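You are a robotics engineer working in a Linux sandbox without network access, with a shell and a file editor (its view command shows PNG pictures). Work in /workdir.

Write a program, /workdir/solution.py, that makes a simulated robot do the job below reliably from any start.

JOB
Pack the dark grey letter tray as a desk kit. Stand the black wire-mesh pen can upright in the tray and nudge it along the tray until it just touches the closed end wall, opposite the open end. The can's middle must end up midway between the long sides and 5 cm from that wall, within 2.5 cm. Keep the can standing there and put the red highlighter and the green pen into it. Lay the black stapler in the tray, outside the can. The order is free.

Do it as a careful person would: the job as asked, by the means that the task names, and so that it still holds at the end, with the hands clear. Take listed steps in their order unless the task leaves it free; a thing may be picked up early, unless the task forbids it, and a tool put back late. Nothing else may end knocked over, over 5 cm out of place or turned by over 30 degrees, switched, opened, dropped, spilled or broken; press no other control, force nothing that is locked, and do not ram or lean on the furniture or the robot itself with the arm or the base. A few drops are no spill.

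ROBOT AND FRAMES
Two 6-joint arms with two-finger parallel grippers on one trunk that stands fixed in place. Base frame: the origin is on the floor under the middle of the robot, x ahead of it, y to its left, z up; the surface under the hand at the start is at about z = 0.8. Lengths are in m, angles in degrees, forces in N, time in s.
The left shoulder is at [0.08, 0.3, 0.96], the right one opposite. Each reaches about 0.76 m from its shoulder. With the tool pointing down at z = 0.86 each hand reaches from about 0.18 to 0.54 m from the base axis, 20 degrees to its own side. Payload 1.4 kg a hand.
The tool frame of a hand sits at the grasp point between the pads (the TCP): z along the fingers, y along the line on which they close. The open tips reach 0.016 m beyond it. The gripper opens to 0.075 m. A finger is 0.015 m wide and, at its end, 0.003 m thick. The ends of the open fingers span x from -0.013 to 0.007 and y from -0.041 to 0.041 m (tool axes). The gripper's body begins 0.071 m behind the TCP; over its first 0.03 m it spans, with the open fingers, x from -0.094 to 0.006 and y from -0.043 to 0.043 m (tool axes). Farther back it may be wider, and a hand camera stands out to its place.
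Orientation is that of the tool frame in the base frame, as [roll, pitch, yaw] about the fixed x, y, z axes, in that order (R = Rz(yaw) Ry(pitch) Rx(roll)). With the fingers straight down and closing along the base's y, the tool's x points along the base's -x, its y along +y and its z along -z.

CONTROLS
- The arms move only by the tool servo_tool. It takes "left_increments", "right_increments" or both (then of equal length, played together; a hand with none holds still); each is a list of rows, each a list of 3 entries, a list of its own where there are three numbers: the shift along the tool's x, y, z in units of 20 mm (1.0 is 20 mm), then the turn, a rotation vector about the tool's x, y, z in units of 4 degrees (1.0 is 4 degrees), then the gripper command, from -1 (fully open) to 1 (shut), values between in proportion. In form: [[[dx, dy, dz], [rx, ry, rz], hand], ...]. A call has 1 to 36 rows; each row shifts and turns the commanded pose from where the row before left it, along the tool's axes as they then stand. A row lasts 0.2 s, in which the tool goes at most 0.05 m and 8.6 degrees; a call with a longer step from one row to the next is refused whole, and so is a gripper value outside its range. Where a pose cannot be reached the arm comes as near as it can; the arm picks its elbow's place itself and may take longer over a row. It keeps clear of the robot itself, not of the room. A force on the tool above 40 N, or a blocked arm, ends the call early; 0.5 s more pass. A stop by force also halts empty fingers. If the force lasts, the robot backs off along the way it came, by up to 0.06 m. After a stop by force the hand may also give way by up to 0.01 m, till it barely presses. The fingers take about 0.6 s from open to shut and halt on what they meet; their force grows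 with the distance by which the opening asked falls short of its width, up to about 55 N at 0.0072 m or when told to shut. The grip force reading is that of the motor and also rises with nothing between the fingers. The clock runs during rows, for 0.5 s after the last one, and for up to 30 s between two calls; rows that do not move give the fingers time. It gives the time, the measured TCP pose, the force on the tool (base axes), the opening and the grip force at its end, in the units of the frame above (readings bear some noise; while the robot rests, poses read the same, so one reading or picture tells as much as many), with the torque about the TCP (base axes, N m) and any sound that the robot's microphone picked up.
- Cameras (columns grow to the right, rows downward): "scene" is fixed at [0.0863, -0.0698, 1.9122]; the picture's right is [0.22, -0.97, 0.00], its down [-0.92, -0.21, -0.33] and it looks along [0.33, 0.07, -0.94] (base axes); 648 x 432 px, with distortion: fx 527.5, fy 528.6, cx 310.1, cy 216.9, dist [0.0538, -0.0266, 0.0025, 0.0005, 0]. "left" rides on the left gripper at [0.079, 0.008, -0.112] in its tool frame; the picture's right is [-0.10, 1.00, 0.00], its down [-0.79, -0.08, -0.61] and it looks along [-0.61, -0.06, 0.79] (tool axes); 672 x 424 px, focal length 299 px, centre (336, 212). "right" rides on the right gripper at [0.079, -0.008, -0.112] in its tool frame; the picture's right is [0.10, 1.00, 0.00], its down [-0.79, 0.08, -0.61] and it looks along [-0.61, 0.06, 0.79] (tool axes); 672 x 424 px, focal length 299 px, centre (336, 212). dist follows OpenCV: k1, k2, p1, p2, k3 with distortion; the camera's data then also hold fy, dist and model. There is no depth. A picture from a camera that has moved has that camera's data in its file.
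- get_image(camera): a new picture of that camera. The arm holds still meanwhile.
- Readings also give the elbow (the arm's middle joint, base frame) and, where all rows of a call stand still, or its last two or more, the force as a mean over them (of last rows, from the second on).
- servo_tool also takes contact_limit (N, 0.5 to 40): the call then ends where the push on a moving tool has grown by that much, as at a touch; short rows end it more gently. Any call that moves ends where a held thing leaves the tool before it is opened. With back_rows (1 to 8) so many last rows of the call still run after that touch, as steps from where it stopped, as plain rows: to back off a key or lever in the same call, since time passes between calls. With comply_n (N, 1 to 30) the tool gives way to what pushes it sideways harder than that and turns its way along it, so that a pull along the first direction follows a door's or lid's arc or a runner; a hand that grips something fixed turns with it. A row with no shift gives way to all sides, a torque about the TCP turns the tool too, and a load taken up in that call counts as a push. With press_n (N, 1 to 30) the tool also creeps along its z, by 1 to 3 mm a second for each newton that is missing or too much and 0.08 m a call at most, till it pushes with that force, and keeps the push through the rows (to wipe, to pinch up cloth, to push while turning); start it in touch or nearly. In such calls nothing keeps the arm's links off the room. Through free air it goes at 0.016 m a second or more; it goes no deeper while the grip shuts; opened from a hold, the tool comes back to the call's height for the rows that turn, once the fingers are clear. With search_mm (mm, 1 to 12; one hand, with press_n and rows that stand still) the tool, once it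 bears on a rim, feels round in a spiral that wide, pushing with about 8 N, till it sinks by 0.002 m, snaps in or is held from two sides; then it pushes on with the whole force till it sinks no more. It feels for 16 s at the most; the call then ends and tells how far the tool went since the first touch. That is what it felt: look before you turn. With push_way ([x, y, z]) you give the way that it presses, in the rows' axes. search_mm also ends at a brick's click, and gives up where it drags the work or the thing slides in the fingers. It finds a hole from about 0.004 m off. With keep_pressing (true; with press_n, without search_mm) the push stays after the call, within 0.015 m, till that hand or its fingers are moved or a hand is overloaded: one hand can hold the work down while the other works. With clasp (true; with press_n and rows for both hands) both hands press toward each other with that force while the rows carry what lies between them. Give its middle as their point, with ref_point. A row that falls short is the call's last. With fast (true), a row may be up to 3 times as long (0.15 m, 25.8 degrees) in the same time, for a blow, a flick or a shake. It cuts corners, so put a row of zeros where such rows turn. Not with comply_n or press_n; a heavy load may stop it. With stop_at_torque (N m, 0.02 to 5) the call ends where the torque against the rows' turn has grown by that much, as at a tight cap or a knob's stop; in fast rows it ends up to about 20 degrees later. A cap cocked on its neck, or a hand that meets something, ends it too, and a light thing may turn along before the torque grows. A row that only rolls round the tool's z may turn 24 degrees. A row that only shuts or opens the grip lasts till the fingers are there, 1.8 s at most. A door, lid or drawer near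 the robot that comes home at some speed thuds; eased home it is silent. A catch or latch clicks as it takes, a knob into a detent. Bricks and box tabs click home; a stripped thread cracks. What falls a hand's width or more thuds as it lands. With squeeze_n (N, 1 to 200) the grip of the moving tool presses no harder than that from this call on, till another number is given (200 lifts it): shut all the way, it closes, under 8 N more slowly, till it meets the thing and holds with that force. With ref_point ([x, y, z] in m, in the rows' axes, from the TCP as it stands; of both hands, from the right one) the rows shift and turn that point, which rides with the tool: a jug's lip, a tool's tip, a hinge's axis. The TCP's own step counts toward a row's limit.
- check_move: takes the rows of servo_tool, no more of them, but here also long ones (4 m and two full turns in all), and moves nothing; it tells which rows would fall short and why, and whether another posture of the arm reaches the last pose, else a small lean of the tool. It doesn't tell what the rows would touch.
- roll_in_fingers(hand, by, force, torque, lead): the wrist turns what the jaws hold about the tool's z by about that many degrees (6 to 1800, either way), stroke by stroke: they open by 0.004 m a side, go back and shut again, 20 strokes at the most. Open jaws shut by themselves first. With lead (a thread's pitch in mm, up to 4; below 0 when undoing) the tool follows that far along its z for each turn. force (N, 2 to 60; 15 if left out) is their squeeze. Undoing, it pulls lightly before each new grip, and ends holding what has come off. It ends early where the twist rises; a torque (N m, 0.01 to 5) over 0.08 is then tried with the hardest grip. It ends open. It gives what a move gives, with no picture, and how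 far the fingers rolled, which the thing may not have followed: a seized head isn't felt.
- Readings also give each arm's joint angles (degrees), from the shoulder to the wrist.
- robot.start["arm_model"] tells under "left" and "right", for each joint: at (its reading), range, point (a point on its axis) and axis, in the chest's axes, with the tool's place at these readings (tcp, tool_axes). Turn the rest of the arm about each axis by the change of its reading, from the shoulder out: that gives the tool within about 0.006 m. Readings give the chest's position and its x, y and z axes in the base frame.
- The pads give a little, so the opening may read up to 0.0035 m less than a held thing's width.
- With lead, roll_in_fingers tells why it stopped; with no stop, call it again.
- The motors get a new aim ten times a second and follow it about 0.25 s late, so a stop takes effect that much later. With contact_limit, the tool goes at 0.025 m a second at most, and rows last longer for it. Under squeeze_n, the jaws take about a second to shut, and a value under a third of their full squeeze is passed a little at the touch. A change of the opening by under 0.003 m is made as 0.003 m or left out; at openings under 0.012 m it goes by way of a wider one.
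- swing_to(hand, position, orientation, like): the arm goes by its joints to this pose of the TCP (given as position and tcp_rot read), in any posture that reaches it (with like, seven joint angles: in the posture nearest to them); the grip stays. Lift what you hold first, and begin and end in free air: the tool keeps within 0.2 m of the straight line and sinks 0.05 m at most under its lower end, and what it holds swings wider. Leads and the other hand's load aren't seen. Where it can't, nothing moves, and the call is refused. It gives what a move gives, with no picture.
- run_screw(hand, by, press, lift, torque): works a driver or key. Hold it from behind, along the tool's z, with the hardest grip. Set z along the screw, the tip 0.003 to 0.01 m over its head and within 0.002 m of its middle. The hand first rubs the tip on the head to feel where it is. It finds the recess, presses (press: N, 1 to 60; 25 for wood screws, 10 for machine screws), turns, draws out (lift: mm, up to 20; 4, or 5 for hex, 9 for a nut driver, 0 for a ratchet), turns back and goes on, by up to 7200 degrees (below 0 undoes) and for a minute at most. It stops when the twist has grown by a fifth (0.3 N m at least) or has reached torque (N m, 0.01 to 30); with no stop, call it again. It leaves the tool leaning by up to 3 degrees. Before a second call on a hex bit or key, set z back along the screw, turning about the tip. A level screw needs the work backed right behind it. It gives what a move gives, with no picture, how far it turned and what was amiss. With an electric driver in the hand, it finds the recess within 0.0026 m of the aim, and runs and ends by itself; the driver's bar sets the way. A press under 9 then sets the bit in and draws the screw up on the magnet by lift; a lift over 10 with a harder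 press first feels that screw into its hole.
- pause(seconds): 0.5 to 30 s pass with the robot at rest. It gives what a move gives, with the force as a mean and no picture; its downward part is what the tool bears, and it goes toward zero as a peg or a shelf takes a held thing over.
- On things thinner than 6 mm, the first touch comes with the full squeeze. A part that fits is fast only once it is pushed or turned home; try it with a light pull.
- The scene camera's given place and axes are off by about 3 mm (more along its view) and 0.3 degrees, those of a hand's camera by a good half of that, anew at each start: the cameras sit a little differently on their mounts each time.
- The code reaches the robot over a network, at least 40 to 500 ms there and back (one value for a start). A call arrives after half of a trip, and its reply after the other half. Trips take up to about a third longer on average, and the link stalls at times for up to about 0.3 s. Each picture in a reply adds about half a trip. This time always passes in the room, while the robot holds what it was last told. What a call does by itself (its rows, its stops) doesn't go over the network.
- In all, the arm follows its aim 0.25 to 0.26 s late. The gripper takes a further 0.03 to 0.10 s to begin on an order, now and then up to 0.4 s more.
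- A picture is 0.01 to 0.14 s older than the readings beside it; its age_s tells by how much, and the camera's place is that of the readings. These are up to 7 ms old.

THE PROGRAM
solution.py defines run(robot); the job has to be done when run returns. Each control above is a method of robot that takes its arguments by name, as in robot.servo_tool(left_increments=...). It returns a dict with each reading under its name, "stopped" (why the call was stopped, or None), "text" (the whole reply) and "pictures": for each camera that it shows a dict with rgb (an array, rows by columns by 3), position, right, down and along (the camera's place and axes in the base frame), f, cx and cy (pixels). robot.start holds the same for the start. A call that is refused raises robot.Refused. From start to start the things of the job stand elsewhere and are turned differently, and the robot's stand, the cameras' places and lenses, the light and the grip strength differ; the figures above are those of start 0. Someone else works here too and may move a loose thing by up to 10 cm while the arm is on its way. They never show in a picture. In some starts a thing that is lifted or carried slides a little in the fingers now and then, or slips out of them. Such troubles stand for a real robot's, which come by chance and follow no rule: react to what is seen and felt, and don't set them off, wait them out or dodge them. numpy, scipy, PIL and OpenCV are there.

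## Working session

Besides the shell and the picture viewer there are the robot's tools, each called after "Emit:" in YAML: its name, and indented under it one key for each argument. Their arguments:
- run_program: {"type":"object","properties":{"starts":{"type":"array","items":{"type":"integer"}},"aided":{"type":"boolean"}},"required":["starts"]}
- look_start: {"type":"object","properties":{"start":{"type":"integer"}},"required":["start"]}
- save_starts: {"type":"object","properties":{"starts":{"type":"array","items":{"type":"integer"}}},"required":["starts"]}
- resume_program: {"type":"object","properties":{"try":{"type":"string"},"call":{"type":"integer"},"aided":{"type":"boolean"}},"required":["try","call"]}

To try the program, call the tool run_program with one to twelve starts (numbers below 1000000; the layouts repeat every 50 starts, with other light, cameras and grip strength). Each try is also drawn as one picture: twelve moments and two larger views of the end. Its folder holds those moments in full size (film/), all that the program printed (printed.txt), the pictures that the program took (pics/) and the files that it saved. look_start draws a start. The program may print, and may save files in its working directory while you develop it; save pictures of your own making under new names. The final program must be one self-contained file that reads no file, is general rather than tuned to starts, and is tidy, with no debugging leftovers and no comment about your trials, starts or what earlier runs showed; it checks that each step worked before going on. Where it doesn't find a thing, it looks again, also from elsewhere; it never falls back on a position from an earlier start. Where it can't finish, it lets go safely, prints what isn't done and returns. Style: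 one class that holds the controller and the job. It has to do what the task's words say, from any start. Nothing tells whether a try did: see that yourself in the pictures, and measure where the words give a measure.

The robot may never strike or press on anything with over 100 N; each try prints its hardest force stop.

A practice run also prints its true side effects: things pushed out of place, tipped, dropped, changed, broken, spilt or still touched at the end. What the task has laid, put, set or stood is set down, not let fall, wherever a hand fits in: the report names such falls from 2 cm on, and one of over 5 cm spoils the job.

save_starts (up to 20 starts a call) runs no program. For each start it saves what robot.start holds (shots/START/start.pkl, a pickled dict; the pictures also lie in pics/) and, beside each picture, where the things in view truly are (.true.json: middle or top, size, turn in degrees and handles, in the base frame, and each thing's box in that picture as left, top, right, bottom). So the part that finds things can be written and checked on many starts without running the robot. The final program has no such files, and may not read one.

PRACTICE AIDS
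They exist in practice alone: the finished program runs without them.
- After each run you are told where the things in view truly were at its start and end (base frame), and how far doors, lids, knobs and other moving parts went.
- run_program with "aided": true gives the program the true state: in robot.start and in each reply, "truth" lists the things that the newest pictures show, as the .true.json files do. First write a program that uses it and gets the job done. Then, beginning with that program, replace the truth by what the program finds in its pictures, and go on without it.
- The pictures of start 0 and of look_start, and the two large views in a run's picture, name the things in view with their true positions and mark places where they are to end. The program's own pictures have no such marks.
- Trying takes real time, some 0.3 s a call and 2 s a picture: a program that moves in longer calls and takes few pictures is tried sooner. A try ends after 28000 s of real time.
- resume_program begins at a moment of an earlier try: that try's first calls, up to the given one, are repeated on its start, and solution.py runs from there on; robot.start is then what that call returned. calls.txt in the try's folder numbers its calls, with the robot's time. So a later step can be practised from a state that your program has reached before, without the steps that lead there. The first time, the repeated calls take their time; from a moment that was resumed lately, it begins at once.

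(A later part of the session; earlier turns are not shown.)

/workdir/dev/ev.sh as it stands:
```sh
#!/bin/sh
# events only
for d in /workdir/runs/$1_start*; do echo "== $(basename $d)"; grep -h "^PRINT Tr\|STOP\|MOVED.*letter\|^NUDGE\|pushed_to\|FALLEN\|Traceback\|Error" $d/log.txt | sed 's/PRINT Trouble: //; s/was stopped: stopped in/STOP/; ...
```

Emit:
run_program:
  starts: [59,5,7,10,11,12,14,15,16,19,22,23]
  aided: true

```text
start 59: the program ran to its end; ended at 1173 s after 492 calls; force stops 0; side effects: none; picture: runs/013_start59/film.png
truly, at the start (base frame, m): pen pot middle [0.656, -0.186, 0.849], turned 136.0 degrees; letter tray top [0.809, 0.121, 0.804], turned 164.0 degrees; highlighter middle [0.557, -0.058, 0.808], turned -53.0 degrees; pen middle [0.543, 0.156, 0.805], turned -152.0 degrees; stapler middle [0.384, 0.358, 0.816], turned -131.0 degrees; stapler arm middle [0.383, 0.357, 0.841], turned to -0.0 degrees (shut 0.0, open 9.0); folded cleaning cloth middle [0.448, -0.378, 0.803], its own corners [[0.366, -0.301, 0.801], [0.366, -0.308, 0.803], [0.37, -0.308, 0.804], [0.377, -0.304, 0.805]], 27% lying open; sponge middle [0.62, -0.4, 0.816]; blood counter clean key middle [0.638, 0.535, 1.06], slid to -0.0 (shut 0.0, open 0.002); tube rocker power switch middle [0.681, -0.555, 0.821], turned to -12.0 degrees (shut -12.0, open 12.0); keyboard middle [0.54, 0.66, 0.813], turned -88.0 degrees; blood counter tube drawer middle [0.658, 0.61, 0.902], slid to 0.0 (shut 0.0, open 0.11); tube rocker middle [0.77, -0.45, 0.852], turned -90.0 degrees; tube rocker cradle middle [0.78, -0.45, 0.894], turned to 0.0 degrees (shut -22.0, open 22.0)
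truly, at the end (base frame, m): pen pot middle [0.782, 0.007, 0.853], turned 159.0 degrees; letter tray top [0.81, 0.121, 0.804], turned 164.0 degrees; highlighter middle [0.773, 0.009, 0.865], turned 22.0 degrees; pen middle [0.782, -0.002, 0.867], turned 23.0 degrees; stapler middle [0.788, 0.11, 0.82], turned 166.0 degrees; folded cleaning cloth middle [0.448, -0.378, 0.803], its own corners [[0.366, -0.301, 0.801], [0.366, -0.308, 0.803], [0.37, -0.308, 0.804], [0.377, -0.304, 0.805]], 27% lying open; keyboard middle [0.54, 0.66, 0.813], turned -88.0 degrees; blood counter clean key middle [0.638, 0.535, 1.06], slid to -0.0 (shut 0.0, open 0.002)
truly, parts that move: stapler arm turns from 0 (shut) to 9 (open) degrees: -0 at the start, -0 to -0 on the way, -0 at the end; blood counter clean key slides from 0 (shut) to 2 (open) mm: -0 at the start, -0 to -0 on the way, -0 at the end; tube rocker power switch turns from -12 (shut) to 12 (open) degrees: -12 at the start, -12 to -12 on the way, -12 at the end; blood counter tube drawer slides from 0 (shut) to 110 (open) mm: 0 at the start, 0 to 0 on the way, 0 at the end; tube rocker cradle turns from -22 (shut) to 22 (open) degrees: 0 at the start, 0 to 0 on the way, 0 at the end; blood counter control key slides from 0 (shut) to 2 (open) mm: -0 at the start, -0 to -0 on the way, -0 at the end; blood counter count key slides from 0 (shut) to 2 (open) mm: -0 at the start, -0 to -0 on the way, -0 at the end; blood counter lyse feed arm turns from 0 (shut) to 90 (open) degrees: -0 at the start, -0 to -0 on the way, -0 at the end
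Not done: nudge

start 5: the program ran to its end; ended at 453 s after 196 calls; force stops 0; side effects: none; picture: runs/013_start5/film.png
truly, at the start (base frame, m): pen pot middle [0.702, -0.19, 0.849], turned -21.0 degrees; letter tray top [0.685, 0.108, 0.804], turned 131.0 degrees; highlighter middle [0.458, -0.166, 0.808], turned -165.0 degrees; pen middle [0.429, 0.179, 0.805], turned -86.0 degrees; stapler middle [0.396, 0.341, 0.816], turned -106.0 degrees; stapler arm middle [0.396, 0.34, 0.841], turned to -0.0 degrees (shut 0.0, open 9.0); folded cleaning cloth middle [0.448, -0.378, 0.803], its own corners [[0.366, -0.301, 0.801], [0.366, -0.308, 0.803], [0.37, -0.308, 0.804], [0.377, -0.304, 0.805]], 27% lying open; sponge middle [0.62, -0.4, 0.816]; top letter tray middle [0.685, 0.108, 0.835], turned 131.0 degrees; blood counter control key middle [0.638, 0.535, 1.025], slid to -0.0 (shut 0.0, open 0.002); keyboard middle [0.463, 0.66, 0.813], turned -88.0 degrees; blood counter clean key middle [0.638, 0.535, 1.06], slid to -0.0 (shut 0.0, open 0.002); tube rocker power switch middle [0.681, -0.555, 0.821], turned to -12.0 degrees (shut -12.0, open 12.0); blood counter tube drawer middle [0.658, 0.61, 0.902], slid to 0.0 (shut 0.0, open 0.11); tube rocker middle [0.77, -0.45, 0.852], turned -90.0 degrees; tube rocker cradle middle [0.78, -0.45, 0.894], turned to 0.0 degrees (shut -22.0, open 22.0)
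truly, at the end (base frame, m): pen pot middle [0.596, 0.022, 0.853], turned 29.0 degrees; letter tray top [0.689, 0.107, 0.804], turned 131.0 degrees; highlighter middle [0.607, 0.016, 0.869], turned -37.0 degrees; pen middle [0.574, 0.024, 0.875], turned 14.0 degrees; stapler middle [0.683, 0.112, 0.82], turned 154.0 degrees; folded cleaning cloth middle [0.448, -0.378, 0.803], its own corners [[0.366, -0.301, 0.801], [0.366, -0.308, 0.803], [0.37, -0.308, 0.804], [0.377, -0.304, 0.805]], 27% lying open; keyboard middle [0.463, 0.66, 0.813], turned -88.0 degrees; blood counter control key middle [0.638, 0.535, 1.025], slid to -0.0 (shut 0.0, open 0.002); blood counter clean key middle [0.638, 0.535, 1.06], slid to -0.0 (shut 0.0, open 0.002)
truly, parts that move: stapler arm turns from 0 (shut) to 9 (open) degrees: -0 at the start, -0 to -0 on the way, -0 at the end; blood counter control key slides from 0 (shut) to 2 (open) mm: -0 at the start, -0 to -0 on the way, -0 at the end; blood counter clean key slides from 0 (shut) to 2 (open) mm: -0 at the start, -0 to -0 on the way, -0 at the end; tube rocker power switch turns from -12 (shut) to 12 (open) degrees: -12 at the start, -12 to -12 on the way, -12 at the end; blood counter tube drawer slides from 0 (shut) to 110 (open) mm: 0 at the start, 0 to 0 on the way, 0 at the end; tube rocker cradle turns from -22 (shut) to 22 (open) degrees: 0 at the start, 0 to 0 on the way, 0 at the end; blood counter lyse feed arm turns from 0 (shut) to 90 (open) degrees: -0 at the start, -0 to -0 on the way, -0 at the end; blood counter diluent feed arm turns from 0 (shut) to 90 (open) degrees: -0 at the start, -0 to -0 on the way, -0 at the end
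The desk kit is packed.

start 7: the program ran to its end; ended at 540 s after 239 calls; force stops 0; side effects: none; picture: runs/013_start7/film.png
truly, at the start (base frame, m): pen pot middle [0.584, -0.156, 0.849], turned -152.0 degrees; letter tray top [0.67, 0.186, 0.804], turned -170.0 degrees; highlighter middle [0.41, -0.021, 0.808], turned -106.0 degrees; pen middle [0.464, 0.2, 0.805], turned -95.0 degrees; stapler middle [0.362, 0.32, 0.816], turned 84.0 degrees; stapler arm middle [0.362, 0.321, 0.841], turned to -0.0 degrees (shut 0.0, open 9.0); folded cleaning cloth middle [0.448, -0.378, 0.803], its own corners [[0.366, -0.301, 0.801], [0.366, -0.308, 0.803], [0.37, -0.308, 0.804], [0.377, -0.304, 0.805]], 27% lying open; sponge middle [0.62, -0.4, 0.816]; top letter tray middle [0.67, 0.186, 0.835], turned -170.0 degrees; blood counter control key middle [0.638, 0.535, 1.025], slid to -0.0 (shut 0.0, open 0.002); blood counter clean key middle [0.638, 0.535, 1.06], slid to -0.0 (shut 0.0, open 0.002); blood counter tube drawer middle [0.658, 0.61, 0.902], slid to 0.0 (shut 0.0, open 0.11); tube rocker middle [0.77, -0.45, 0.852], turned -90.0 degrees; tube rocker cradle middle [0.78, -0.45, 0.894], turned to 0.0 degrees (shut -22.0, open 22.0); blood counter count key middle [0.638, 0.6, 1.06], slid to -0.0 (shut 0.0, open 0.002)
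truly, at the end (base frame, m): pen pot middle [0.69, 0.067, 0.853], turned -136.0 degrees; letter tray top [0.671, 0.186, 0.804], turned -170.0 degrees; highlighter middle [0.691, 0.074, 0.863], turned -34.0 degrees; pen middle [0.699, 0.058, 0.868], turned 14.0 degrees; stapler middle [0.638, 0.287, 0.82], turned 5.0 degrees; folded cleaning cloth middle [0.448, -0.378, 0.803], its own corners [[0.366, -0.301, 0.801], [0.366, -0.308, 0.803], [0.37, -0.308, 0.804], [0.377, -0.304, 0.805]], 27% lying open; blood counter control key middle [0.638, 0.535, 1.025], slid to -0.0 (shut 0.0, open 0.002); blood counter clean key middle [0.638, 0.535, 1.06], slid to -0.0 (shut 0.0, open 0.002); blood counter count key middle [0.638, 0.6, 1.06], slid to -0.0 (shut 0.0, open 0.002)
truly, parts that move: stapler arm turns from 0 (shut) to 9 (open) degrees: -0 at the start, -0 to -0 on the way, -0 at the end; blood counter control key slides from 0 (shut) to 2 (open) mm: -0 at the start, -0 to -0 on the way, -0 at the end; blood counter clean key slides from 0 (shut) to 2 (open) mm: -0 at the start, -0 to -0 on the way, -0 at the end; blood counter tube drawer slides from 0 (shut) to 110 (open) mm: 0 at the start, 0 to 0 on the way, 0 at the end; tube rocker cradle turns from -22 (shut) to 22 (open) degrees: 0 at the start, 0 to 0 on the way, 0 at the end; blood counter count key slides from 0 (shut) to 2 (open) mm: -0 at the start, -0 to -0 on the way, -0 at the end; blood counter lyse feed arm turns from 0 (shut) to 90 (open) degrees: -0 at the start, -0 to -0 on the way, -0 at the end; blood counter diluent feed arm turns from 0 (shut) to 90 (open) degrees: -0 at the start, -0 to -0 on the way, -0 at the end
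The desk kit is packed.

start 10: the program ran to its end; ended at 603 s after 230 calls; force stops 0; side effects: none; picture: runs/013_start10/film.png
truly, at the start (base frame, m): pen pot middle [0.573, -0.273, 0.849], turned -28.0 degrees; letter tray top [0.581, 0.053, 0.804], turned 1.0 degrees; highlighter middle [0.407, -0.236, 0.808], turned 84.0 degrees; pen middle [0.301, -0.096, 0.805], turned -81.0 degrees; stapler middle [0.275, 0.136, 0.816], turned -123.0 degrees; folded cleaning cloth middle [0.348, -0.478, 0.803], its own corners [[0.266, -0.401, 0.801], [0.266, -0.408, 0.803], [0.27, -0.408, 0.804], [0.277, -0.404, 0.805]], 27% lying open; stapler arm middle [0.274, 0.135, 0.841], turned to -0.0 degrees (shut 0.0, open 9.0); blood counter control key middle [0.538, 0.435, 1.025], slid to -0.0 (shut 0.0, open 0.002); sponge middle [0.52, -0.5, 0.816]; blood counter clean key middle [0.538, 0.435, 1.06], slid to -0.0 (shut 0.0, open 0.002); blood counter tube drawer middle [0.558, 0.51, 0.902], slid to 0.0 (shut 0.0, open 0.11); keyboard middle [0.358, 0.56, 0.813], turned -88.0 degrees; blood counter count key middle [0.538, 0.5, 1.06], slid to -0.0 (shut 0.0, open 0.002); top letter tray middle [0.581, 0.053, 0.835], turned 1.0 degrees; counter's lyse bottle middle [0.735, 0.335, 0.884], turned -90.0 degrees; blood counter lyse feed arm middle [0.751, 0.335, 0.958], turned to -0.0 degrees (shut 0.0, open 90.0)
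truly, at the end (base frame, m): pen pot middle [0.581, 0.178, 0.853], turned 1.0 degrees; letter tray top [0.581, 0.054, 0.804], turned 1.0 degrees; highlighter middle [0.59, 0.187, 0.869], turned 42.0 degrees; pen middle [0.576, 0.183, 0.866], turned -87.0 degrees; stapler middle [0.578, -0.05, 0.82], turned -170.0 degrees; folded cleaning cloth middle [0.348, -0.478, 0.803], its own corners [[0.266, -0.401, 0.801], [0.266, -0.408, 0.803], [0.27, -0.408, 0.804], [0.277, -0.404, 0.805]], 27% lying open; keyboard middle [0.358, 0.56, 0.813], turned -88.0 degrees; blood counter count key middle [0.538, 0.5, 1.06], slid to -0.0 (shut 0.0, open 0.002); blood counter control key middle [0.538, 0.435, 1.025], slid to -0.0 (shut 0.0, open 0.002); blood counter clean key middle [0.538, 0.435, 1.06], slid to -0.0 (shut 0.0, open 0.002); sponge middle [0.52, -0.5, 0.816]; blood counter tube drawer middle [0.558, 0.51, 0.902], slid to 0.0 (shut 0.0, open 0.11); tube rocker power switch middle [0.581, -0.655, 0.821], turned to -12.0 degrees (shut -12.0, open 12.0)
truly, parts that move: stapler arm turns from 0 (shut) to 9 (open) degrees: -0 at the start, -0 to -0 on the way, -0 at the end; blood counter control key slides from 0 (shut) to 2 (open) mm: -0 at the start, -0 to -0 on the way, -0 at the end; blood counter clean key slides from 0 (shut) to 2 (open) mm: -0 at the start, -0 to -0 on the way, -0 at the end; blood counter tube drawer slides from 0 (shut) to 110 (open) mm: 0 at the start, 0 to 0 on the way, 0 at the end; blood counter count key slides from 0 (shut) to 2 (open) mm: -0 at the start, -0 to -0 on the way, -0 at the end; blood counter lyse feed arm turns from 0 (shut) to 90 (open) degrees: -0 at the start, -0 to -0 on the way, -0 at the end; tube rocker cradle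 turns from -22 (shut) to 22 (open) degrees: 0 at the start, 0 to 0 on the way, 0 at the end; tube rocker power switch turns from -12 (shut) to 12 (open) degrees: -12 at the start, -12 to -12 on the way, -12 at the end
The desk kit is packed.

start 11: the program ran to its end; ended at 913 s after 383 calls; force stops 0; side effects: none; picture: runs/013_start11/film.png
truly, at the start (base frame, m): pen pot middle [0.649, -0.173, 0.849], turned 178.0 degrees; letter tray top [0.651, 0.132, 0.804], turned -93.0 degrees; highlighter middle [0.347, -0.183, 0.808], turned 38.0 degrees; pen middle [0.404, -0.015, 0.805], turned 102.0 degrees; stapler middle [0.314, 0.231, 0.816], turned -112.0 degrees; stapler arm middle [0.313, 0.23, 0.841], turned to -0.0 degrees (shut 0.0, open 9.0); folded cleaning cloth middle [0.348, -0.478, 0.803], its own corners [[0.266, -0.401, 0.801], [0.266, -0.408, 0.803], [0.27, -0.408, 0.804], [0.277, -0.404, 0.805]], 27% lying open; sponge middle [0.52, -0.5, 0.816]; blood counter tube drawer middle [0.558, 0.51, 0.902], slid to 0.0 (shut 0.0, open 0.11); keyboard middle [0.405, 0.602, 0.813], turned -88.0 degrees; top letter tray middle [0.651, 0.132, 0.835], turned -93.0 degrees; counter's lyse bottle middle [0.735, 0.335, 0.884], turned -90.0 degrees; blood counter lyse feed arm middle [0.751, 0.335, 0.958], turned to -0.0 degrees (shut 0.0, open 90.0); tube rocker middle [0.67, -0.55, 0.852], turned -90.0 degrees; tube rocker cradle middle [0.68, -0.55, 0.894], turned to 0.0 degrees (shut -22.0, open 22.0); counter's diluent bottle middle [0.837, 0.335, 0.884], turned -90.0 degrees
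truly, at the end (base frame, m): pen pot middle [0.776, 0.129, 0.853], turned -80.0 degrees; letter tray top [0.651, 0.132, 0.804], turned -93.0 degrees; highlighter middle [0.798, 0.128, 0.869], turned -8.0 degrees; pen middle [0.777, 0.122, 0.867], turned 143.0 degrees; stapler middle [0.587, 0.164, 0.82], turned 180.0 degrees; folded cleaning cloth middle [0.348, -0.478, 0.803], its own corners [[0.266, -0.401, 0.801], [0.266, -0.408, 0.803], [0.27, -0.408, 0.804], [0.277, -0.404, 0.805]], 27% lying open; keyboard middle [0.405, 0.602, 0.813], turned -88.0 degrees; sponge middle [0.52, -0.5, 0.816]; blood counter tube drawer middle [0.558, 0.51, 0.902], slid to 0.0 (shut 0.0, open 0.11); tube rocker power switch middle [0.581, -0.655, 0.821], turned to -12.0 degrees (shut -12.0, open 12.0)
truly, parts that move: stapler arm turns from 0 (shut) to 9 (open) degrees: -0 at the start, -0 to -0 on the way, -0 at the end; blood counter tube drawer slides from 0 (shut) to 110 (open) mm: 0 at the start, 0 to 0 on the way, 0 at the end; blood counter lyse feed arm turns from 0 (shut) to 90 (open) degrees: -0 at the start, -0 to -0 on the way, -0 at the end; tube rocker cradle turns from -22 (shut) to 22 (open) degrees: 0 at the start, 0 to 0 on the way, 0 at the end; blood counter count key slides from 0 (shut) to 2 (open) mm: -0 at the start, -0 to -0 on the way, -0 at the end; blood counter control key slides from 0 (shut) to 2 (open) mm: -0 at the start, -0 to -0 on the way, -0 at the end; blood counter clean key slides from 0 (shut) to 2 (open) mm: -0 at the start, -0 to -0 on the way, -0 at the end; blood counter diluent feed arm turns from 0 (shut) to 90 (open) degrees: -0 at the start, -0 to -0 on the way, -0 at the end
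The desk kit is packed.

start 12: the program ran to its end; ended at 738 s after 317 calls; force stops 0; side effects: none; picture: runs/013_start12/film.png
truly, at the start (base frame, m): pen pot middle [0.471, -0.299, 0.849], turned 9.0 degrees; letter tray top [0.654, -0.001, 0.804], turned -110.0 degrees; highlighter middle [0.329, -0.301, 0.808], turned -72.0 degrees; pen middle [0.3, -0.086, 0.805], turned -10.0 degrees; stapler middle [0.315, 0.143, 0.816], turned 140.0 degrees; folded cleaning cloth middle [0.348, -0.478, 0.803], its own corners [[0.266, -0.401, 0.801], [0.266, -0.408, 0.803], [0.27, -0.408, 0.804], [0.277, -0.404, 0.805]], 27% lying open; stapler arm middle [0.314, 0.144, 0.841], turned to -0.0 degrees (shut 0.0, open 9.0); keyboard middle [0.405, 0.474, 0.813], turned -88.0 degrees; blood counter tube drawer middle [0.558, 0.51, 0.902], slid to 0.0 (shut 0.0, open 0.11); sponge middle [0.52, -0.5, 0.816]; tube rocker power switch middle [0.581, -0.655, 0.821], turned to -12.0 degrees (shut -12.0, open 12.0); tip cabinet top drawer middle [0.453, -0.678, 0.613], slid to 0.0 (shut 0.0, open 0.4); counter's lyse bottle middle [0.735, 0.335, 0.884], turned -90.0 degrees; blood counter lyse feed arm middle [0.751, 0.335, 0.958], turned to -0.0 degrees (shut 0.0, open 90.0); tube rocker middle [0.67, -0.55, 0.852], turned -90.0 degrees; tube rocker cradle middle [0.68, -0.55, 0.894], turned to 0.0 degrees (shut -22.0, open 22.0)
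truly, at the end (base frame, m): pen pot middle [0.769, -0.041, 0.853], turned 41.0 degrees; highlighter middle [0.788, -0.031, 0.869], turned 27.0 degrees; pen middle [0.792, -0.051, 0.876], turned -7.0 degrees; stapler middle [0.602, 0.03, 0.82], turned 153.0 degrees; folded cleaning cloth middle [0.348, -0.478, 0.803], its own corners [[0.266, -0.401, 0.801], [0.266, -0.408, 0.803], [0.27, -0.408, 0.804], [0.277, -0.404, 0.805]], 27% lying open; keyboard middle [0.405, 0.474, 0.813], turned -88.0 degrees; sponge middle [0.52, -0.5, 0.816]; blood counter tube drawer middle [0.558, 0.51, 0.902], slid to 0.0 (shut 0.0, open 0.11); tube rocker power switch middle [0.581, -0.655, 0.821], turned to -12.0 degrees (shut -12.0, open 12.0)
truly, parts that move: stapler arm turns from 0 (shut) to 9 (open) degrees: -0 at the start, -0 to -0 on the way, -0 at the end; blood counter tube drawer slides from 0 (shut) to 110 (open) mm: 0 at the start, 0 to 0 on the way, 0 at the end; tube rocker power switch turns from -12 (shut) to 12 (open) degrees: -12 at the start, -12 to -12 on the way, -12 at the end; tip cabinet top drawer slides from 0 (shut) to 400 (open) mm: 0 at the start, 0 to 0 on the way, 0 at the end; blood counter lyse feed arm turns from 0 (shut) to 90 (open) degrees: -0 at the start, -0 to -0 on the way, -0 at the end; tube rocker cradle turns from -22 (shut) to 22 (open) degrees: 0 at the start, 0 to 0 on the way, 0 at the end; blood counter count key slides from 0 (shut) to 2 (open) mm: -0 at the start, -0 to -0 on the way, -0 at the end; blood counter clean key slides from 0 (shut) to 2 (open) mm: -0 at the start, -0 to -0 on the way, -0 at the end
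The desk kit is packed.

start 14: the program ran to its end; ended at 473 s after 201 calls; force stops 0; side effects: none; picture: runs/013_start14/film.png
truly, at the start (base frame, m): pen pot middle [0.502, -0.129, 0.849], turned -34.0 degrees; letter tray top [0.626, 0.247, 0.804], turned -2.0 degrees; highlighter middle [0.432, 0.028, 0.808], turned -118.0 degrees; pen middle [0.358, 0.1, 0.805], turned 104.0 degrees; stapler middle [0.403, 0.333, 0.816], turned -48.0 degrees; stapler arm middle [0.404, 0.332, 0.841], turned to -0.0 degrees (shut 0.0, open 9.0); folded cleaning cloth middle [0.448, -0.328, 0.803], its own corners [[0.366, -0.251, 0.801], [0.366, -0.258, 0.803], [0.37, -0.258, 0.804], [0.377, -0.254, 0.805]], 27% lying open; sponge middle [0.62, -0.35, 0.816]; top letter tray middle [0.626, 0.247, 0.835], turned -2.0 degrees; tube rocker power switch middle [0.681, -0.505, 0.821], turned to -12.0 degrees (shut -12.0, open 12.0); tip cabinet top drawer middle [0.553, -0.528, 0.613], slid to 0.0 (shut 0.0, open 0.4); tube rocker middle [0.77, -0.4, 0.852], turned -90.0 degrees; tube rocker cradle middle [0.78, -0.4, 0.894], turned to 0.0 degrees (shut -22.0, open 22.0); blood counter control key middle [0.638, 0.585, 1.025], slid to -0.0 (shut 0.0, open 0.002); blood counter clean key middle [0.638, 0.585, 1.06], slid to -0.0 (shut 0.0, open 0.002); keyboard middle [0.46, 0.71, 0.813], turned -88.0 degrees
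truly, at the end (base frame, m): pen pot middle [0.632, 0.369, 0.853], turned 7.0 degrees; highlighter middle [0.632, 0.369, 0.869], turned 64.0 degrees; pen middle [0.639, 0.358, 0.867], turned -172.0 degrees; stapler middle [0.602, 0.229, 0.82], turned -44.0 degrees; keyboard middle [0.46, 0.71, 0.813], turned -88.0 degrees; folded cleaning cloth middle [0.448, -0.328, 0.803], its own corners [[0.366, -0.251, 0.801], [0.366, -0.258, 0.803], [0.37, -0.258, 0.804], [0.377, -0.254, 0.805]], 27% lying open; blood counter control key middle [0.638, 0.585, 1.025], slid to -0.0 (shut 0.0, open 0.002); blood counter clean key middle [0.638, 0.585, 1.06], slid to -0.0 (shut 0.0, open 0.002); blood counter count key middle [0.638, 0.65, 1.06], slid to -0.0 (shut 0.0, open 0.002)
truly, parts that move: stapler arm turns from 0 (shut) to 9 (open) degrees: -0 at the start, -0 to -0 on the way, -0 at the end; tube rocker power switch turns from -12 (shut) to 12 (open) degrees: -12 at the start, -12 to -12 on the way, -12 at the end; tip cabinet top drawer slides from 0 (shut) to 400 (open) mm: 0 at the start, 0 to 0 on the way, 0 at the end; tube rocker cradle turns from -22 (shut) to 22 (open) degrees: 0 at the start, 0 to 0 on the way, 0 at the end; blood counter control key slides from 0 (shut) to 2 (open) mm: -0 at the start, -0 to -0 on the way, -0 at the end; blood counter clean key slides from 0 (shut) to 2 (open) mm: -0 at the start, -0 to -0 on the way, -0 at the end; blood counter count key slides from 0 (shut) to 2 (open) mm: -0 at the start, -0 to -0 on the way, -0 at the end; blood counter lyse feed arm turns from 0 (shut) to 90 (open) degrees: -0 at the start, -0 to -0 on the way, -0 at the end
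The desk kit is packed.

start 15: the program ran to its end; ended at 797 s after 295 calls; force stops 0; side effects: none; picture: runs/013_start15/film.png
truly, at the start (base frame, m): pen pot middle [0.759, -0.226, 0.849], turned -170.0 degrees; letter tray top [0.699, 0.063, 0.804], turned 19.0 degrees; highlighter middle [0.53, -0.24, 0.808], turned -163.0 degrees; pen middle [0.421, -0.063, 0.805], turned 136.0 degrees; stapler middle [0.457, 0.205, 0.816], turned 89.0 degrees; stapler arm middle [0.457, 0.206, 0.841], turned to -0.0 degrees (shut 0.0, open 9.0); folded cleaning cloth middle [0.498, -0.428, 0.803], its own corners [[0.416, -0.351, 0.801], [0.416, -0.358, 0.803], [0.42, -0.358, 0.804], [0.427, -0.354, 0.805]], 27% lying open; keyboard middle [0.555, 0.515, 0.813], turned -88.0 degrees; sponge middle [0.67, -0.45, 0.816]; blood counter control key middle [0.688, 0.485, 1.025], slid to -0.0 (shut 0.0, open 0.002); top letter tray middle [0.699, 0.063, 0.835], turned 19.0 degrees; blood counter clean key middle [0.688, 0.485, 1.06], slid to -0.0 (shut 0.0, open 0.002); blood counter tube drawer middle [0.708, 0.56, 0.902], slid to 0.0 (shut 0.0, open 0.11); blood counter count key middle [0.688, 0.55, 1.06], slid to -0.0 (shut 0.0, open 0.002)
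truly, at the end (base frame, m): pen pot middle [0.676, 0.182, 0.853], turned 149.0 degrees; letter tray top [0.699, 0.064, 0.804], turned 19.0 degrees; highlighter middle [0.675, 0.193, 0.864], turned 171.0 degrees; pen middle [0.672, 0.174, 0.867], turned 5.0 degrees; stapler middle [0.721, -0.023, 0.82], turned 20.0 degrees; folded cleaning cloth middle [0.498, -0.428, 0.803], its own corners [[0.416, -0.351, 0.801], [0.416, -0.358, 0.803], [0.42, -0.358, 0.804], [0.427, -0.354, 0.805]], 27% lying open; keyboard middle [0.555, 0.515, 0.813], turned -88.0 degrees
truly, parts that move: stapler arm turns from 0 (shut) to 9 (open) degrees: -0 at the start, -0 to -0 on the way, -0 at the end; blood counter control key slides from 0 (shut) to 2 (open) mm: -0 at the start, -0 to -0 on the way, -0 at the end; blood counter clean key slides from 0 (shut) to 2 (open) mm: -0 at the start, -0 to -0 on the way, -0 at the end; blood counter tube drawer slides from 0 (shut) to 110 (open) mm: 0 at the start, 0 to 0 on the way, 0 at the end; blood counter count key slides from 0 (shut) to 2 (open) mm: -0 at the start, -0 to -0 on the way, -0 at the end; blood counter lyse feed arm turns from 0 (shut) to 90 (open) degrees: -0 at the start, -0 to -0 on the way, -0 at the end; tube rocker cradle turns from -22 (shut) to 22 (open) degrees: 0 at the start, 0 to 0 on the way, 0 at the end; tube rocker power switch turns from -12 (shut) to 12 (open) degrees: -12 at the start, -12 to -12 on the way, -12 at the end
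Not done: nudge

start 16: the program ran to its end; ended at 841 s after 285 calls; force stops 0; side effects: none; picture: runs/013_start16/film.png
truly, at the start (base frame, m): pen pot middle [0.519, -0.231, 0.849], turned -1.0 degrees; letter tray top [0.565, 0.052, 0.804], turned -123.0 degrees; highlighter middle [0.399, -0.249, 0.808], turned -57.0 degrees; pen middle [0.292, -0.101, 0.805], turned -79.0 degrees; stapler middle [0.259, 0.15, 0.816], turned -73.0 degrees; folded cleaning cloth middle [0.348, -0.478, 0.803], its own corners [[0.266, -0.401, 0.801], [0.266, -0.408, 0.803], [0.27, -0.408, 0.804], [0.277, -0.404, 0.805]], 27% lying open; stapler arm middle [0.259, 0.149, 0.841], turned to -0.0 degrees (shut 0.0, open 9.0); blood counter control key middle [0.538, 0.435, 1.025], slid to -0.0 (shut 0.0, open 0.002); sponge middle [0.52, -0.5, 0.816]; blood counter clean key middle [0.538, 0.435, 1.06], slid to -0.0 (shut 0.0, open 0.002); blood counter tube drawer middle [0.558, 0.51, 0.902], slid to 0.0 (shut 0.0, open 0.11); keyboard middle [0.334, 0.56, 0.813], turned -88.0 degrees; blood counter count key middle [0.538, 0.5, 1.06], slid to -0.0 (shut 0.0, open 0.002); top letter tray middle [0.565, 0.052, 0.835], turned -123.0 degrees; counter's lyse bottle middle [0.735, 0.335, 0.884], turned -90.0 degrees; blood counter lyse feed arm middle [0.751, 0.335, 0.958], turned to -0.0 degrees (shut 0.0, open 90.0)
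truly, at the end (base frame, m): pen pot middle [0.676, -0.007, 0.853], turned 47.0 degrees; letter tray top [0.565, 0.052, 0.804], turned -123.0 degrees; highlighter middle [0.665, -0.002, 0.866], turned 175.0 degrees; pen middle [0.599, -0.056, 0.854], turned -147.0 degrees; stapler middle [0.507, 0.056, 0.82], turned -51.0 degrees; keyboard middle [0.334, 0.56, 0.813], turned -88.0 degrees; folded cleaning cloth middle [0.348, -0.478, 0.803], its own corners [[0.266, -0.401, 0.801], [0.266, -0.408, 0.803], [0.27, -0.408, 0.804], [0.277, -0.404, 0.805]], 27% lying open; blood counter count key middle [0.538, 0.5, 1.06], slid to -0.0 (shut 0.0, open 0.002); blood counter clean key middle [0.538, 0.435, 1.06], slid to -0.0 (shut 0.0, open 0.002); blood counter control key middle [0.538, 0.435, 1.025], slid to -0.0 (shut 0.0, open 0.002); sponge middle [0.52, -0.5, 0.816]; blood counter tube drawer middle [0.558, 0.51, 0.902], slid to 0.0 (shut 0.0, open 0.11)
truly, parts that move: stapler arm turns from 0 (shut) to 9 (open) degrees: -0 at the start, -0 to -0 on the way, -0 at the end; blood counter control key slides from 0 (shut) to 2 (open) mm: -0 at the start, -0 to -0 on the way, -0 at the end; blood counter clean key slides from 0 (shut) to 2 (open) mm: -0 at the start, -0 to -0 on the way, -0 at the end; blood counter tube drawer slides from 0 (shut) to 110 (open) mm: 0 at the start, 0 to 0 on the way, 0 at the end; blood counter count key slides from 0 (shut) to 2 (open) mm: -0 at the start, -0 to -0 on the way, -0 at the end; blood counter lyse feed arm turns from 0 (shut) to 90 (open) degrees: -0 at the start, -0 to -0 on the way, -0 at the end; tube rocker cradle turns from -22 (shut) to 22 (open) degrees: 0 at the start, 0 to 0 on the way, 0 at the end; tube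 rocker power switch turns from -12 (shut) to 12 (open) degrees: -12 at the start, -12 to -12 on the way, -12 at the end
Not done: pen

start 19: the program ran to its end; ended at 663 s after 274 calls; force stops 0; side effects: none; picture: runs/013_start19/film.png
truly, at the start (base frame, m): pen pot middle [0.656, -0.209, 0.849], turned -140.0 degrees; letter tray top [0.528, 0.078, 0.804], turned -2.0 degrees; highlighter middle [0.516, -0.19, 0.808], turned -68.0 degrees; pen middle [0.296, 0.026, 0.805], turned -34.0 degrees; stapler middle [0.294, 0.164, 0.816], turned -64.0 degrees; stapler arm middle [0.295, 0.163, 0.841], turned to -0.0 degrees (shut 0.0, open 9.0); blood counter control key middle [0.538, 0.335, 1.025], slid to -0.0 (shut 0.0, open 0.002); blood counter tube drawer middle [0.558, 0.41, 0.902], slid to 0.0 (shut 0.0, open 0.11); folded cleaning cloth middle [0.348, -0.578, 0.803], its own corners [[0.266, -0.501, 0.801], [0.266, -0.508, 0.803], [0.27, -0.508, 0.804], [0.277, -0.504, 0.805]], 27% lying open; blood counter clean key middle [0.538, 0.335, 1.06], slid to -0.0 (shut 0.0, open 0.002); blood counter count key middle [0.538, 0.4, 1.06], slid to -0.0 (shut 0.0, open 0.002); top letter tray middle [0.528, 0.078, 0.835], turned -2.0 degrees; keyboard middle [0.405, 0.602, 0.813], turned -88.0 degrees; sponge middle [0.52, -0.6, 0.816]; deep cabinet top drawer middle [0.431, 0.315, 0.502], slid to 0.0 (shut 0.0, open 0.4); counter's lyse bottle middle [0.735, 0.235, 0.884], turned -90.0 degrees
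truly, at the end (base frame, m): pen pot middle [0.528, 0.205, 0.853], turned -87.0 degrees; letter tray top [0.528, 0.08, 0.804], turned -2.0 degrees; highlighter middle [0.536, 0.223, 0.869], turned 72.0 degrees; pen middle [0.54, 0.205, 0.867], turned -125.0 degrees; stapler middle [0.486, 0.077, 0.82], turned -70.0 degrees; folded cleaning cloth middle [0.348, -0.578, 0.803], its own corners [[0.266, -0.501, 0.801], [0.266, -0.508, 0.803], [0.27, -0.508, 0.804], [0.277, -0.504, 0.805]], 27% lying open; keyboard middle [0.405, 0.602, 0.813], turned -88.0 degrees; blood counter count key middle [0.538, 0.4, 1.06], slid to -0.0 (shut 0.0, open 0.002); sponge middle [0.52, -0.6, 0.816]; blood counter clean key middle [0.538, 0.335, 1.06], slid to -0.0 (shut 0.0, open 0.002); blood counter control key middle [0.538, 0.335, 1.025], slid to -0.0 (shut 0.0, open 0.002); blood counter tube drawer middle [0.558, 0.41, 0.902], slid to 0.0 (shut 0.0, open 0.11); blood counter power switch middle [0.536, 0.71, 0.921], turned to 12.0 degrees (shut -12.0, open 12.0)
truly, parts that move: stapler arm turns from 0 (shut) to 9 (open) degrees: -0 at the start, -0 to 0.2 on the way, -0 at the end; blood counter control key slides from 0 (shut) to 2 (open) mm: -0 at the start, -0 to -0 on the way, -0 at the end; blood counter tube drawer slides from 0 (shut) to 110 (open) mm: 0 at the start, 0 to 0 on the way, 0 at the end; blood counter clean key slides from 0 (shut) to 2 (open) mm: -0 at the start, -0 to -0 on the way, -0 at the end; blood counter count key slides from 0 (shut) to 2 (open) mm: -0 at the start, -0 to -0 on the way, -0 at the end; deep cabinet top drawer slides from 0 (shut) to 400 (open) mm: 0 at the start, 0 to 0 on the way, 0 at the end; blood counter power switch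 turns from -12 (shut) to 12 (open) degrees: 12 at the start, 12 to 12 on the way, 12 at the end; blood counter lyse feed arm turns from 0 (shut) to 90 (open) degrees: -0 at the start, -0 to -0 on the way, -0 at the end
The desk kit is packed.

start 22: the program ran to its end; ended at 788 s after 304 calls; force stops 0; side effects: none; picture: runs/013_start22/film.png
truly, at the start (base frame, m): pen pot middle [0.705, -0.07, 0.849], turned -54.0 degrees; letter tray top [0.686, 0.178, 0.804], turned -177.0 degrees; highlighter middle [0.475, -0.101, 0.808], turned 36.0 degrees; pen middle [0.376, 0.057, 0.805], turned 88.0 degrees; stapler middle [0.408, 0.264, 0.816], turned -90.0 degrees; stapler arm middle [0.408, 0.263, 0.841], turned to -0.0 degrees (shut 0.0, open 9.0); folded cleaning cloth middle [0.448, -0.328, 0.803], its own corners [[0.366, -0.251, 0.801], [0.366, -0.258, 0.803], [0.37, -0.258, 0.804], [0.377, -0.254, 0.805]], 27% lying open; sponge middle [0.62, -0.35, 0.816]; top letter tray middle [0.686, 0.178, 0.835], turned -177.0 degrees; tube rocker power switch middle [0.681, -0.505, 0.821], turned to -12.0 degrees (shut -12.0, open 12.0); tip cabinet top drawer middle [0.553, -0.528, 0.613], slid to 0.0 (shut 0.0, open 0.4); tube rocker middle [0.77, -0.4, 0.852], turned -90.0 degrees; tube rocker cradle middle [0.78, -0.4, 0.894], turned to 0.0 degrees (shut -22.0, open 22.0); blood counter control key middle [0.638, 0.585, 1.025], slid to -0.0 (shut 0.0, open 0.002); blood counter clean key middle [0.638, 0.585, 1.06], slid to -0.0 (shut 0.0, open 0.002); blood counter tube drawer middle [0.658, 0.66, 0.902], slid to 0.0 (shut 0.0, open 0.11)
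truly, at the end (base frame, m): pen pot middle [0.701, 0.054, 0.853], turned -1.0 degrees; letter tray top [0.686, 0.177, 0.804], turned -177.0 degrees; highlighter middle [0.714, 0.053, 0.869], turned -64.0 degrees; pen middle [0.705, 0.062, 0.867], turned 14.0 degrees; stapler middle [0.668, 0.285, 0.82], turned -5.0 degrees; folded cleaning cloth middle [0.448, -0.328, 0.803], its own corners [[0.366, -0.251, 0.801], [0.366, -0.258, 0.803], [0.37, -0.258, 0.804], [0.377, -0.254, 0.805]], 27% lying open; blood counter control key middle [0.638, 0.585, 1.025], slid to -0.0 (shut 0.0, open 0.002); blood counter clean key middle [0.638, 0.585, 1.06], slid to -0.0 (shut 0.0, open 0.002); keyboard middle [0.505, 0.746, 0.813], turned -88.0 degrees
truly, parts that move: stapler arm turns from 0 (shut) to 9 (open) degrees: -0 at the start, -0 to -0 on the way, -0 at the end; tube rocker power switch turns from -12 (shut) to 12 (open) degrees: -12 at the start, -12 to -12 on the way, -12 at the end; tip cabinet top drawer slides from 0 (shut) to 400 (open) mm: 0 at the start, 0 to 0 on the way, 0 at the end; tube rocker cradle turns from -22 (shut) to 22 (open) degrees: 0 at the start, 0 to 0 on the way, 0 at the end; blood counter control key slides from 0 (shut) to 2 (open) mm: -0 at the start, -0 to -0 on the way, -0 at the end; blood counter clean key slides from 0 (shut) to 2 (open) mm: -0 at the start, -0 to -0 on the way, -0 at the end; blood counter tube drawer slides from 0 (shut) to 110 (open) mm: 0 at the start, 0 to 0 on the way, 0 at the end; blood counter count key slides from 0 (shut) to 2 (open) mm: -0 at the start, -0 to -0 on the way, -0 at the end
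The desk kit is packed.

start 23: the program ran to its end; ended at 804 s after 337 calls; force stops 0; side effects: none; picture: runs/013_start23/film.png
truly, at the start (base frame, m): pen pot middle [0.492, -0.201, 0.849], turned -54.0 degrees; letter tray top [0.595, 0.141, 0.804], turned -55.0 degrees; highlighter middle [0.252, -0.195, 0.808], turned 101.0 degrees; pen middle [0.259, 0.102, 0.805], turned -73.0 degrees; stapler middle [0.331, 0.269, 0.816], turned -87.0 degrees; stapler arm middle [0.331, 0.268, 0.841], turned to -0.0 degrees (shut 0.0, open 9.0); folded cleaning cloth middle [0.348, -0.378, 0.803], its own corners [[0.266, -0.301, 0.801], [0.266, -0.308, 0.803], [0.27, -0.308, 0.804], [0.277, -0.304, 0.805]], 27% lying open; sponge middle [0.52, -0.4, 0.816]; top letter tray middle [0.595, 0.141, 0.835], turned -55.0 degrees; keyboard middle [0.405, 0.586, 0.813], turned -88.0 degrees; blood counter control key middle [0.538, 0.535, 1.025], slid to -0.0 (shut 0.0, open 0.002); tube rocker middle [0.67, -0.45, 0.852], turned -90.0 degrees; tube rocker power switch middle [0.581, -0.555, 0.821], turned to -12.0 degrees (shut -12.0, open 12.0); tube rocker cradle middle [0.68, -0.45, 0.894], turned to 0.0 degrees (shut -22.0, open 22.0); blood counter clean key middle [0.538, 0.535, 1.06], slid to -0.0 (shut 0.0, open 0.002); blood counter tube drawer middle [0.558, 0.61, 0.902], slid to 0.0 (shut 0.0, open 0.11)
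truly, at the end (base frame, m): pen pot middle [0.704, 0.207, 0.853], turned -9.0 degrees; letter tray top [0.597, 0.142, 0.804], turned -55.0 degrees; highlighter middle [0.718, 0.194, 0.869], turned 124.0 degrees; pen middle [0.71, 0.207, 0.866], turned -7.0 degrees; stapler middle [0.525, 0.103, 0.82], turned -68.0 degrees; keyboard middle [0.405, 0.586, 0.813], turned -88.0 degrees; blood counter control key middle [0.538, 0.535, 1.025], slid to -0.0 (shut 0.0, open 0.002); blood counter clean key middle [0.538, 0.535, 1.06], slid to -0.0 (shut 0.0, open 0.002); folded cleaning cloth middle [0.348, -0.378, 0.803], its own corners [[0.266, -0.301, 0.801], [0.266, -0.308, 0.803], [0.27, -0.308, 0.804], [0.277, -0.304, 0.805]], 27% lying open; blood counter count key middle [0.538, 0.6, 1.06], slid to -0.0 (shut 0.0, open 0.002); blood counter tube drawer middle [0.558, 0.61, 0.902], slid to 0.0 (shut 0.0, open 0.11); sponge middle [0.52, -0.4, 0.816]; tube rocker power switch middle [0.581, -0.555, 0.821], turned to -12.0 degrees (shut -12.0, open 12.0)
truly, parts that move: stapler arm turns from 0 (shut) to 9 (open) degrees: -0 at the start, -0 to -0 on the way, -0 at the end; blood counter control key slides from 0 (shut) to 2 (open) mm: -0 at the start, -0 to -0 on the way, -0 at the end; tube rocker power switch turns from -12 (shut) to 12 (open) degrees: -12 at the start, -12 to -12 on the way, -12 at the end; tube rocker cradle turns from -22 (shut) to 22 (open) degrees: 0 at the start, 0 to 0 on the way, 0 at the end; blood counter clean key slides from 0 (shut) to 2 (open) mm: -0 at the start, -0 to -0 on the way, -0 at the end; blood counter tube drawer slides from 0 (shut) to 110 (open) mm: 0 at the start, 0 to 0 on the way, 0 at the end; blood counter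 count key slides from 0 (shut) to 2 (open) mm: -0 at the start, -0 to -0 on the way, -0 at the end; blood counter lyse feed arm turns from 0 (shut) to 90 (open) degrees: -0 at the start, -0 to -0 on the way, -0 at the end
The desk kit is packed.
```

```bash
cd /workdir; dev/ev.sh 013
```

```text
== 013_start10
the right hand does not see the can where it was; STOP #41 withdraw<pick ;the right arm STOP row 7 (right hand): slip;NUDGE from [55 -4 4] l 0.4 w60 a0; pushed_to -1.3;
   end [126 -5 4] true [124 -2 4]
== 013_start11
NUDGE from [64 -2 -0] l 1.0 w38 a0; pushed_to 2.6; STOP #130 withdraw<pick ;the left arm STOP row 7 (left hand): slip; STOP #231 withdraw<pick ;the left arm STOP row 7 (left hand): slip; STOP #261 travel<show<approach<put ;the left arm STOP row 4 (left hand): slip;the fingers missed the pen;the fingers met something on the way to the pen;the fingers met something on the way to the pen;
   end [129 1 4] true [125 4 4]
== 013_start12
NUDGE from [49 -3 -0] r 1.4 w41 a0; pushed_to 1.4;NUDGE from [84 23 4] r 0.8 w57 a0; pushed_to 0.1; STOP #127 withdraw<pick ;the left arm STOP row 8 (left hand): slip; STOP #228 travel<show<approach<put ;the right arm STOP row 11 (right hand): slip;
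   end [121 3 4] true [122 2 4]
== 013_start14
NUDGE from [57 -1 0] l 0.6 w55 a0;the left hand does not see the can where it was;NUDGE from [24 57 4] l 1.1 w60 a0; pushed_to 0.4;
   end [121 -2 4] true [121 -2 4]
== 013_start15
NUDGE from [64 32 -0] l 0.7 w53 a0; pushed_to 1.3;NUDGE from [101 -17 4] l 1.3 w53 a0; pushed_to 5.2;found no way to move the can;found no way to move the can;found no way to move the can;found no way to move the can;found no way to move the can;found no way to move the can;
   end [124 -20 4] true [119 -17 4]
== 013_start16
NUDGE from [63 10 0] r 0.7 w58 a0;the right hand does not see the can where it was;NUDGE from [-28 7 4] r 0.7 w56 a0; pushed_to 2.5;found no way to move the pen;found no way to move the pen;found no way to move the pen;found no way to move the pen;found no way to move the pen;found no way to move the pen;found no way to move the pen;
   end [126 14 4] true [125 11 4]
== 013_start19
NUDGE from [51 -7 4] l 0.4 w56 a0; pushed_to -4.6;
   end [124 3 4] true [125 4 4]
== 013_start22
NUDGE from [56 -4 0] l 0.9 w57 a0; pushed_to -3.1;the fingers missed the highlighter;
   end [125 11 4] true [124 9 4]
== 013_start23
NUDGE from [59 -4 4] l 0.5 w57 a0; tray #71 [3 1 0] ; pushed_to 3.0;the fingers missed the highlighter;the fingers missed the highlighter;the fingers missed the highlighter;the fingers missed the highlighter;
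   end [126 -8 4] true [125 -8 4]
== 013_start5
NUDGE from [67 3 4] l 0.6 w59 a0; pushed_to -0.0; tray #107 [4 -1 0] ;
   end [125 7 4] true [126 3 4]
== 013_start59
NUDGE from [88 -58 0] l 2.6 w43 a0; pushed_to 5.8;found no way to move the can;found no way to move the can;found no way to move the can;found no way to move the can;found no way to move the can;found no way to set the pen down;found no way to set the pen down;found no way to set the pen down;found no way to set the pen down;found no way to set the pen down;found no way to set the pen down;
   end [116 7 4] true [117 5 4]
== 013_start7
NUDGE from [60 10 -0] l 0.6 w57 a0; pushed_to 1.4;NUDGE from [118 5 4] l 0.4 w48 a0; pushed_to -0.6; STOP #117 withdraw<pick ;the left arm STOP row 7 (left hand): slip;
   end [123 2 4] true [120 -2 4]
```

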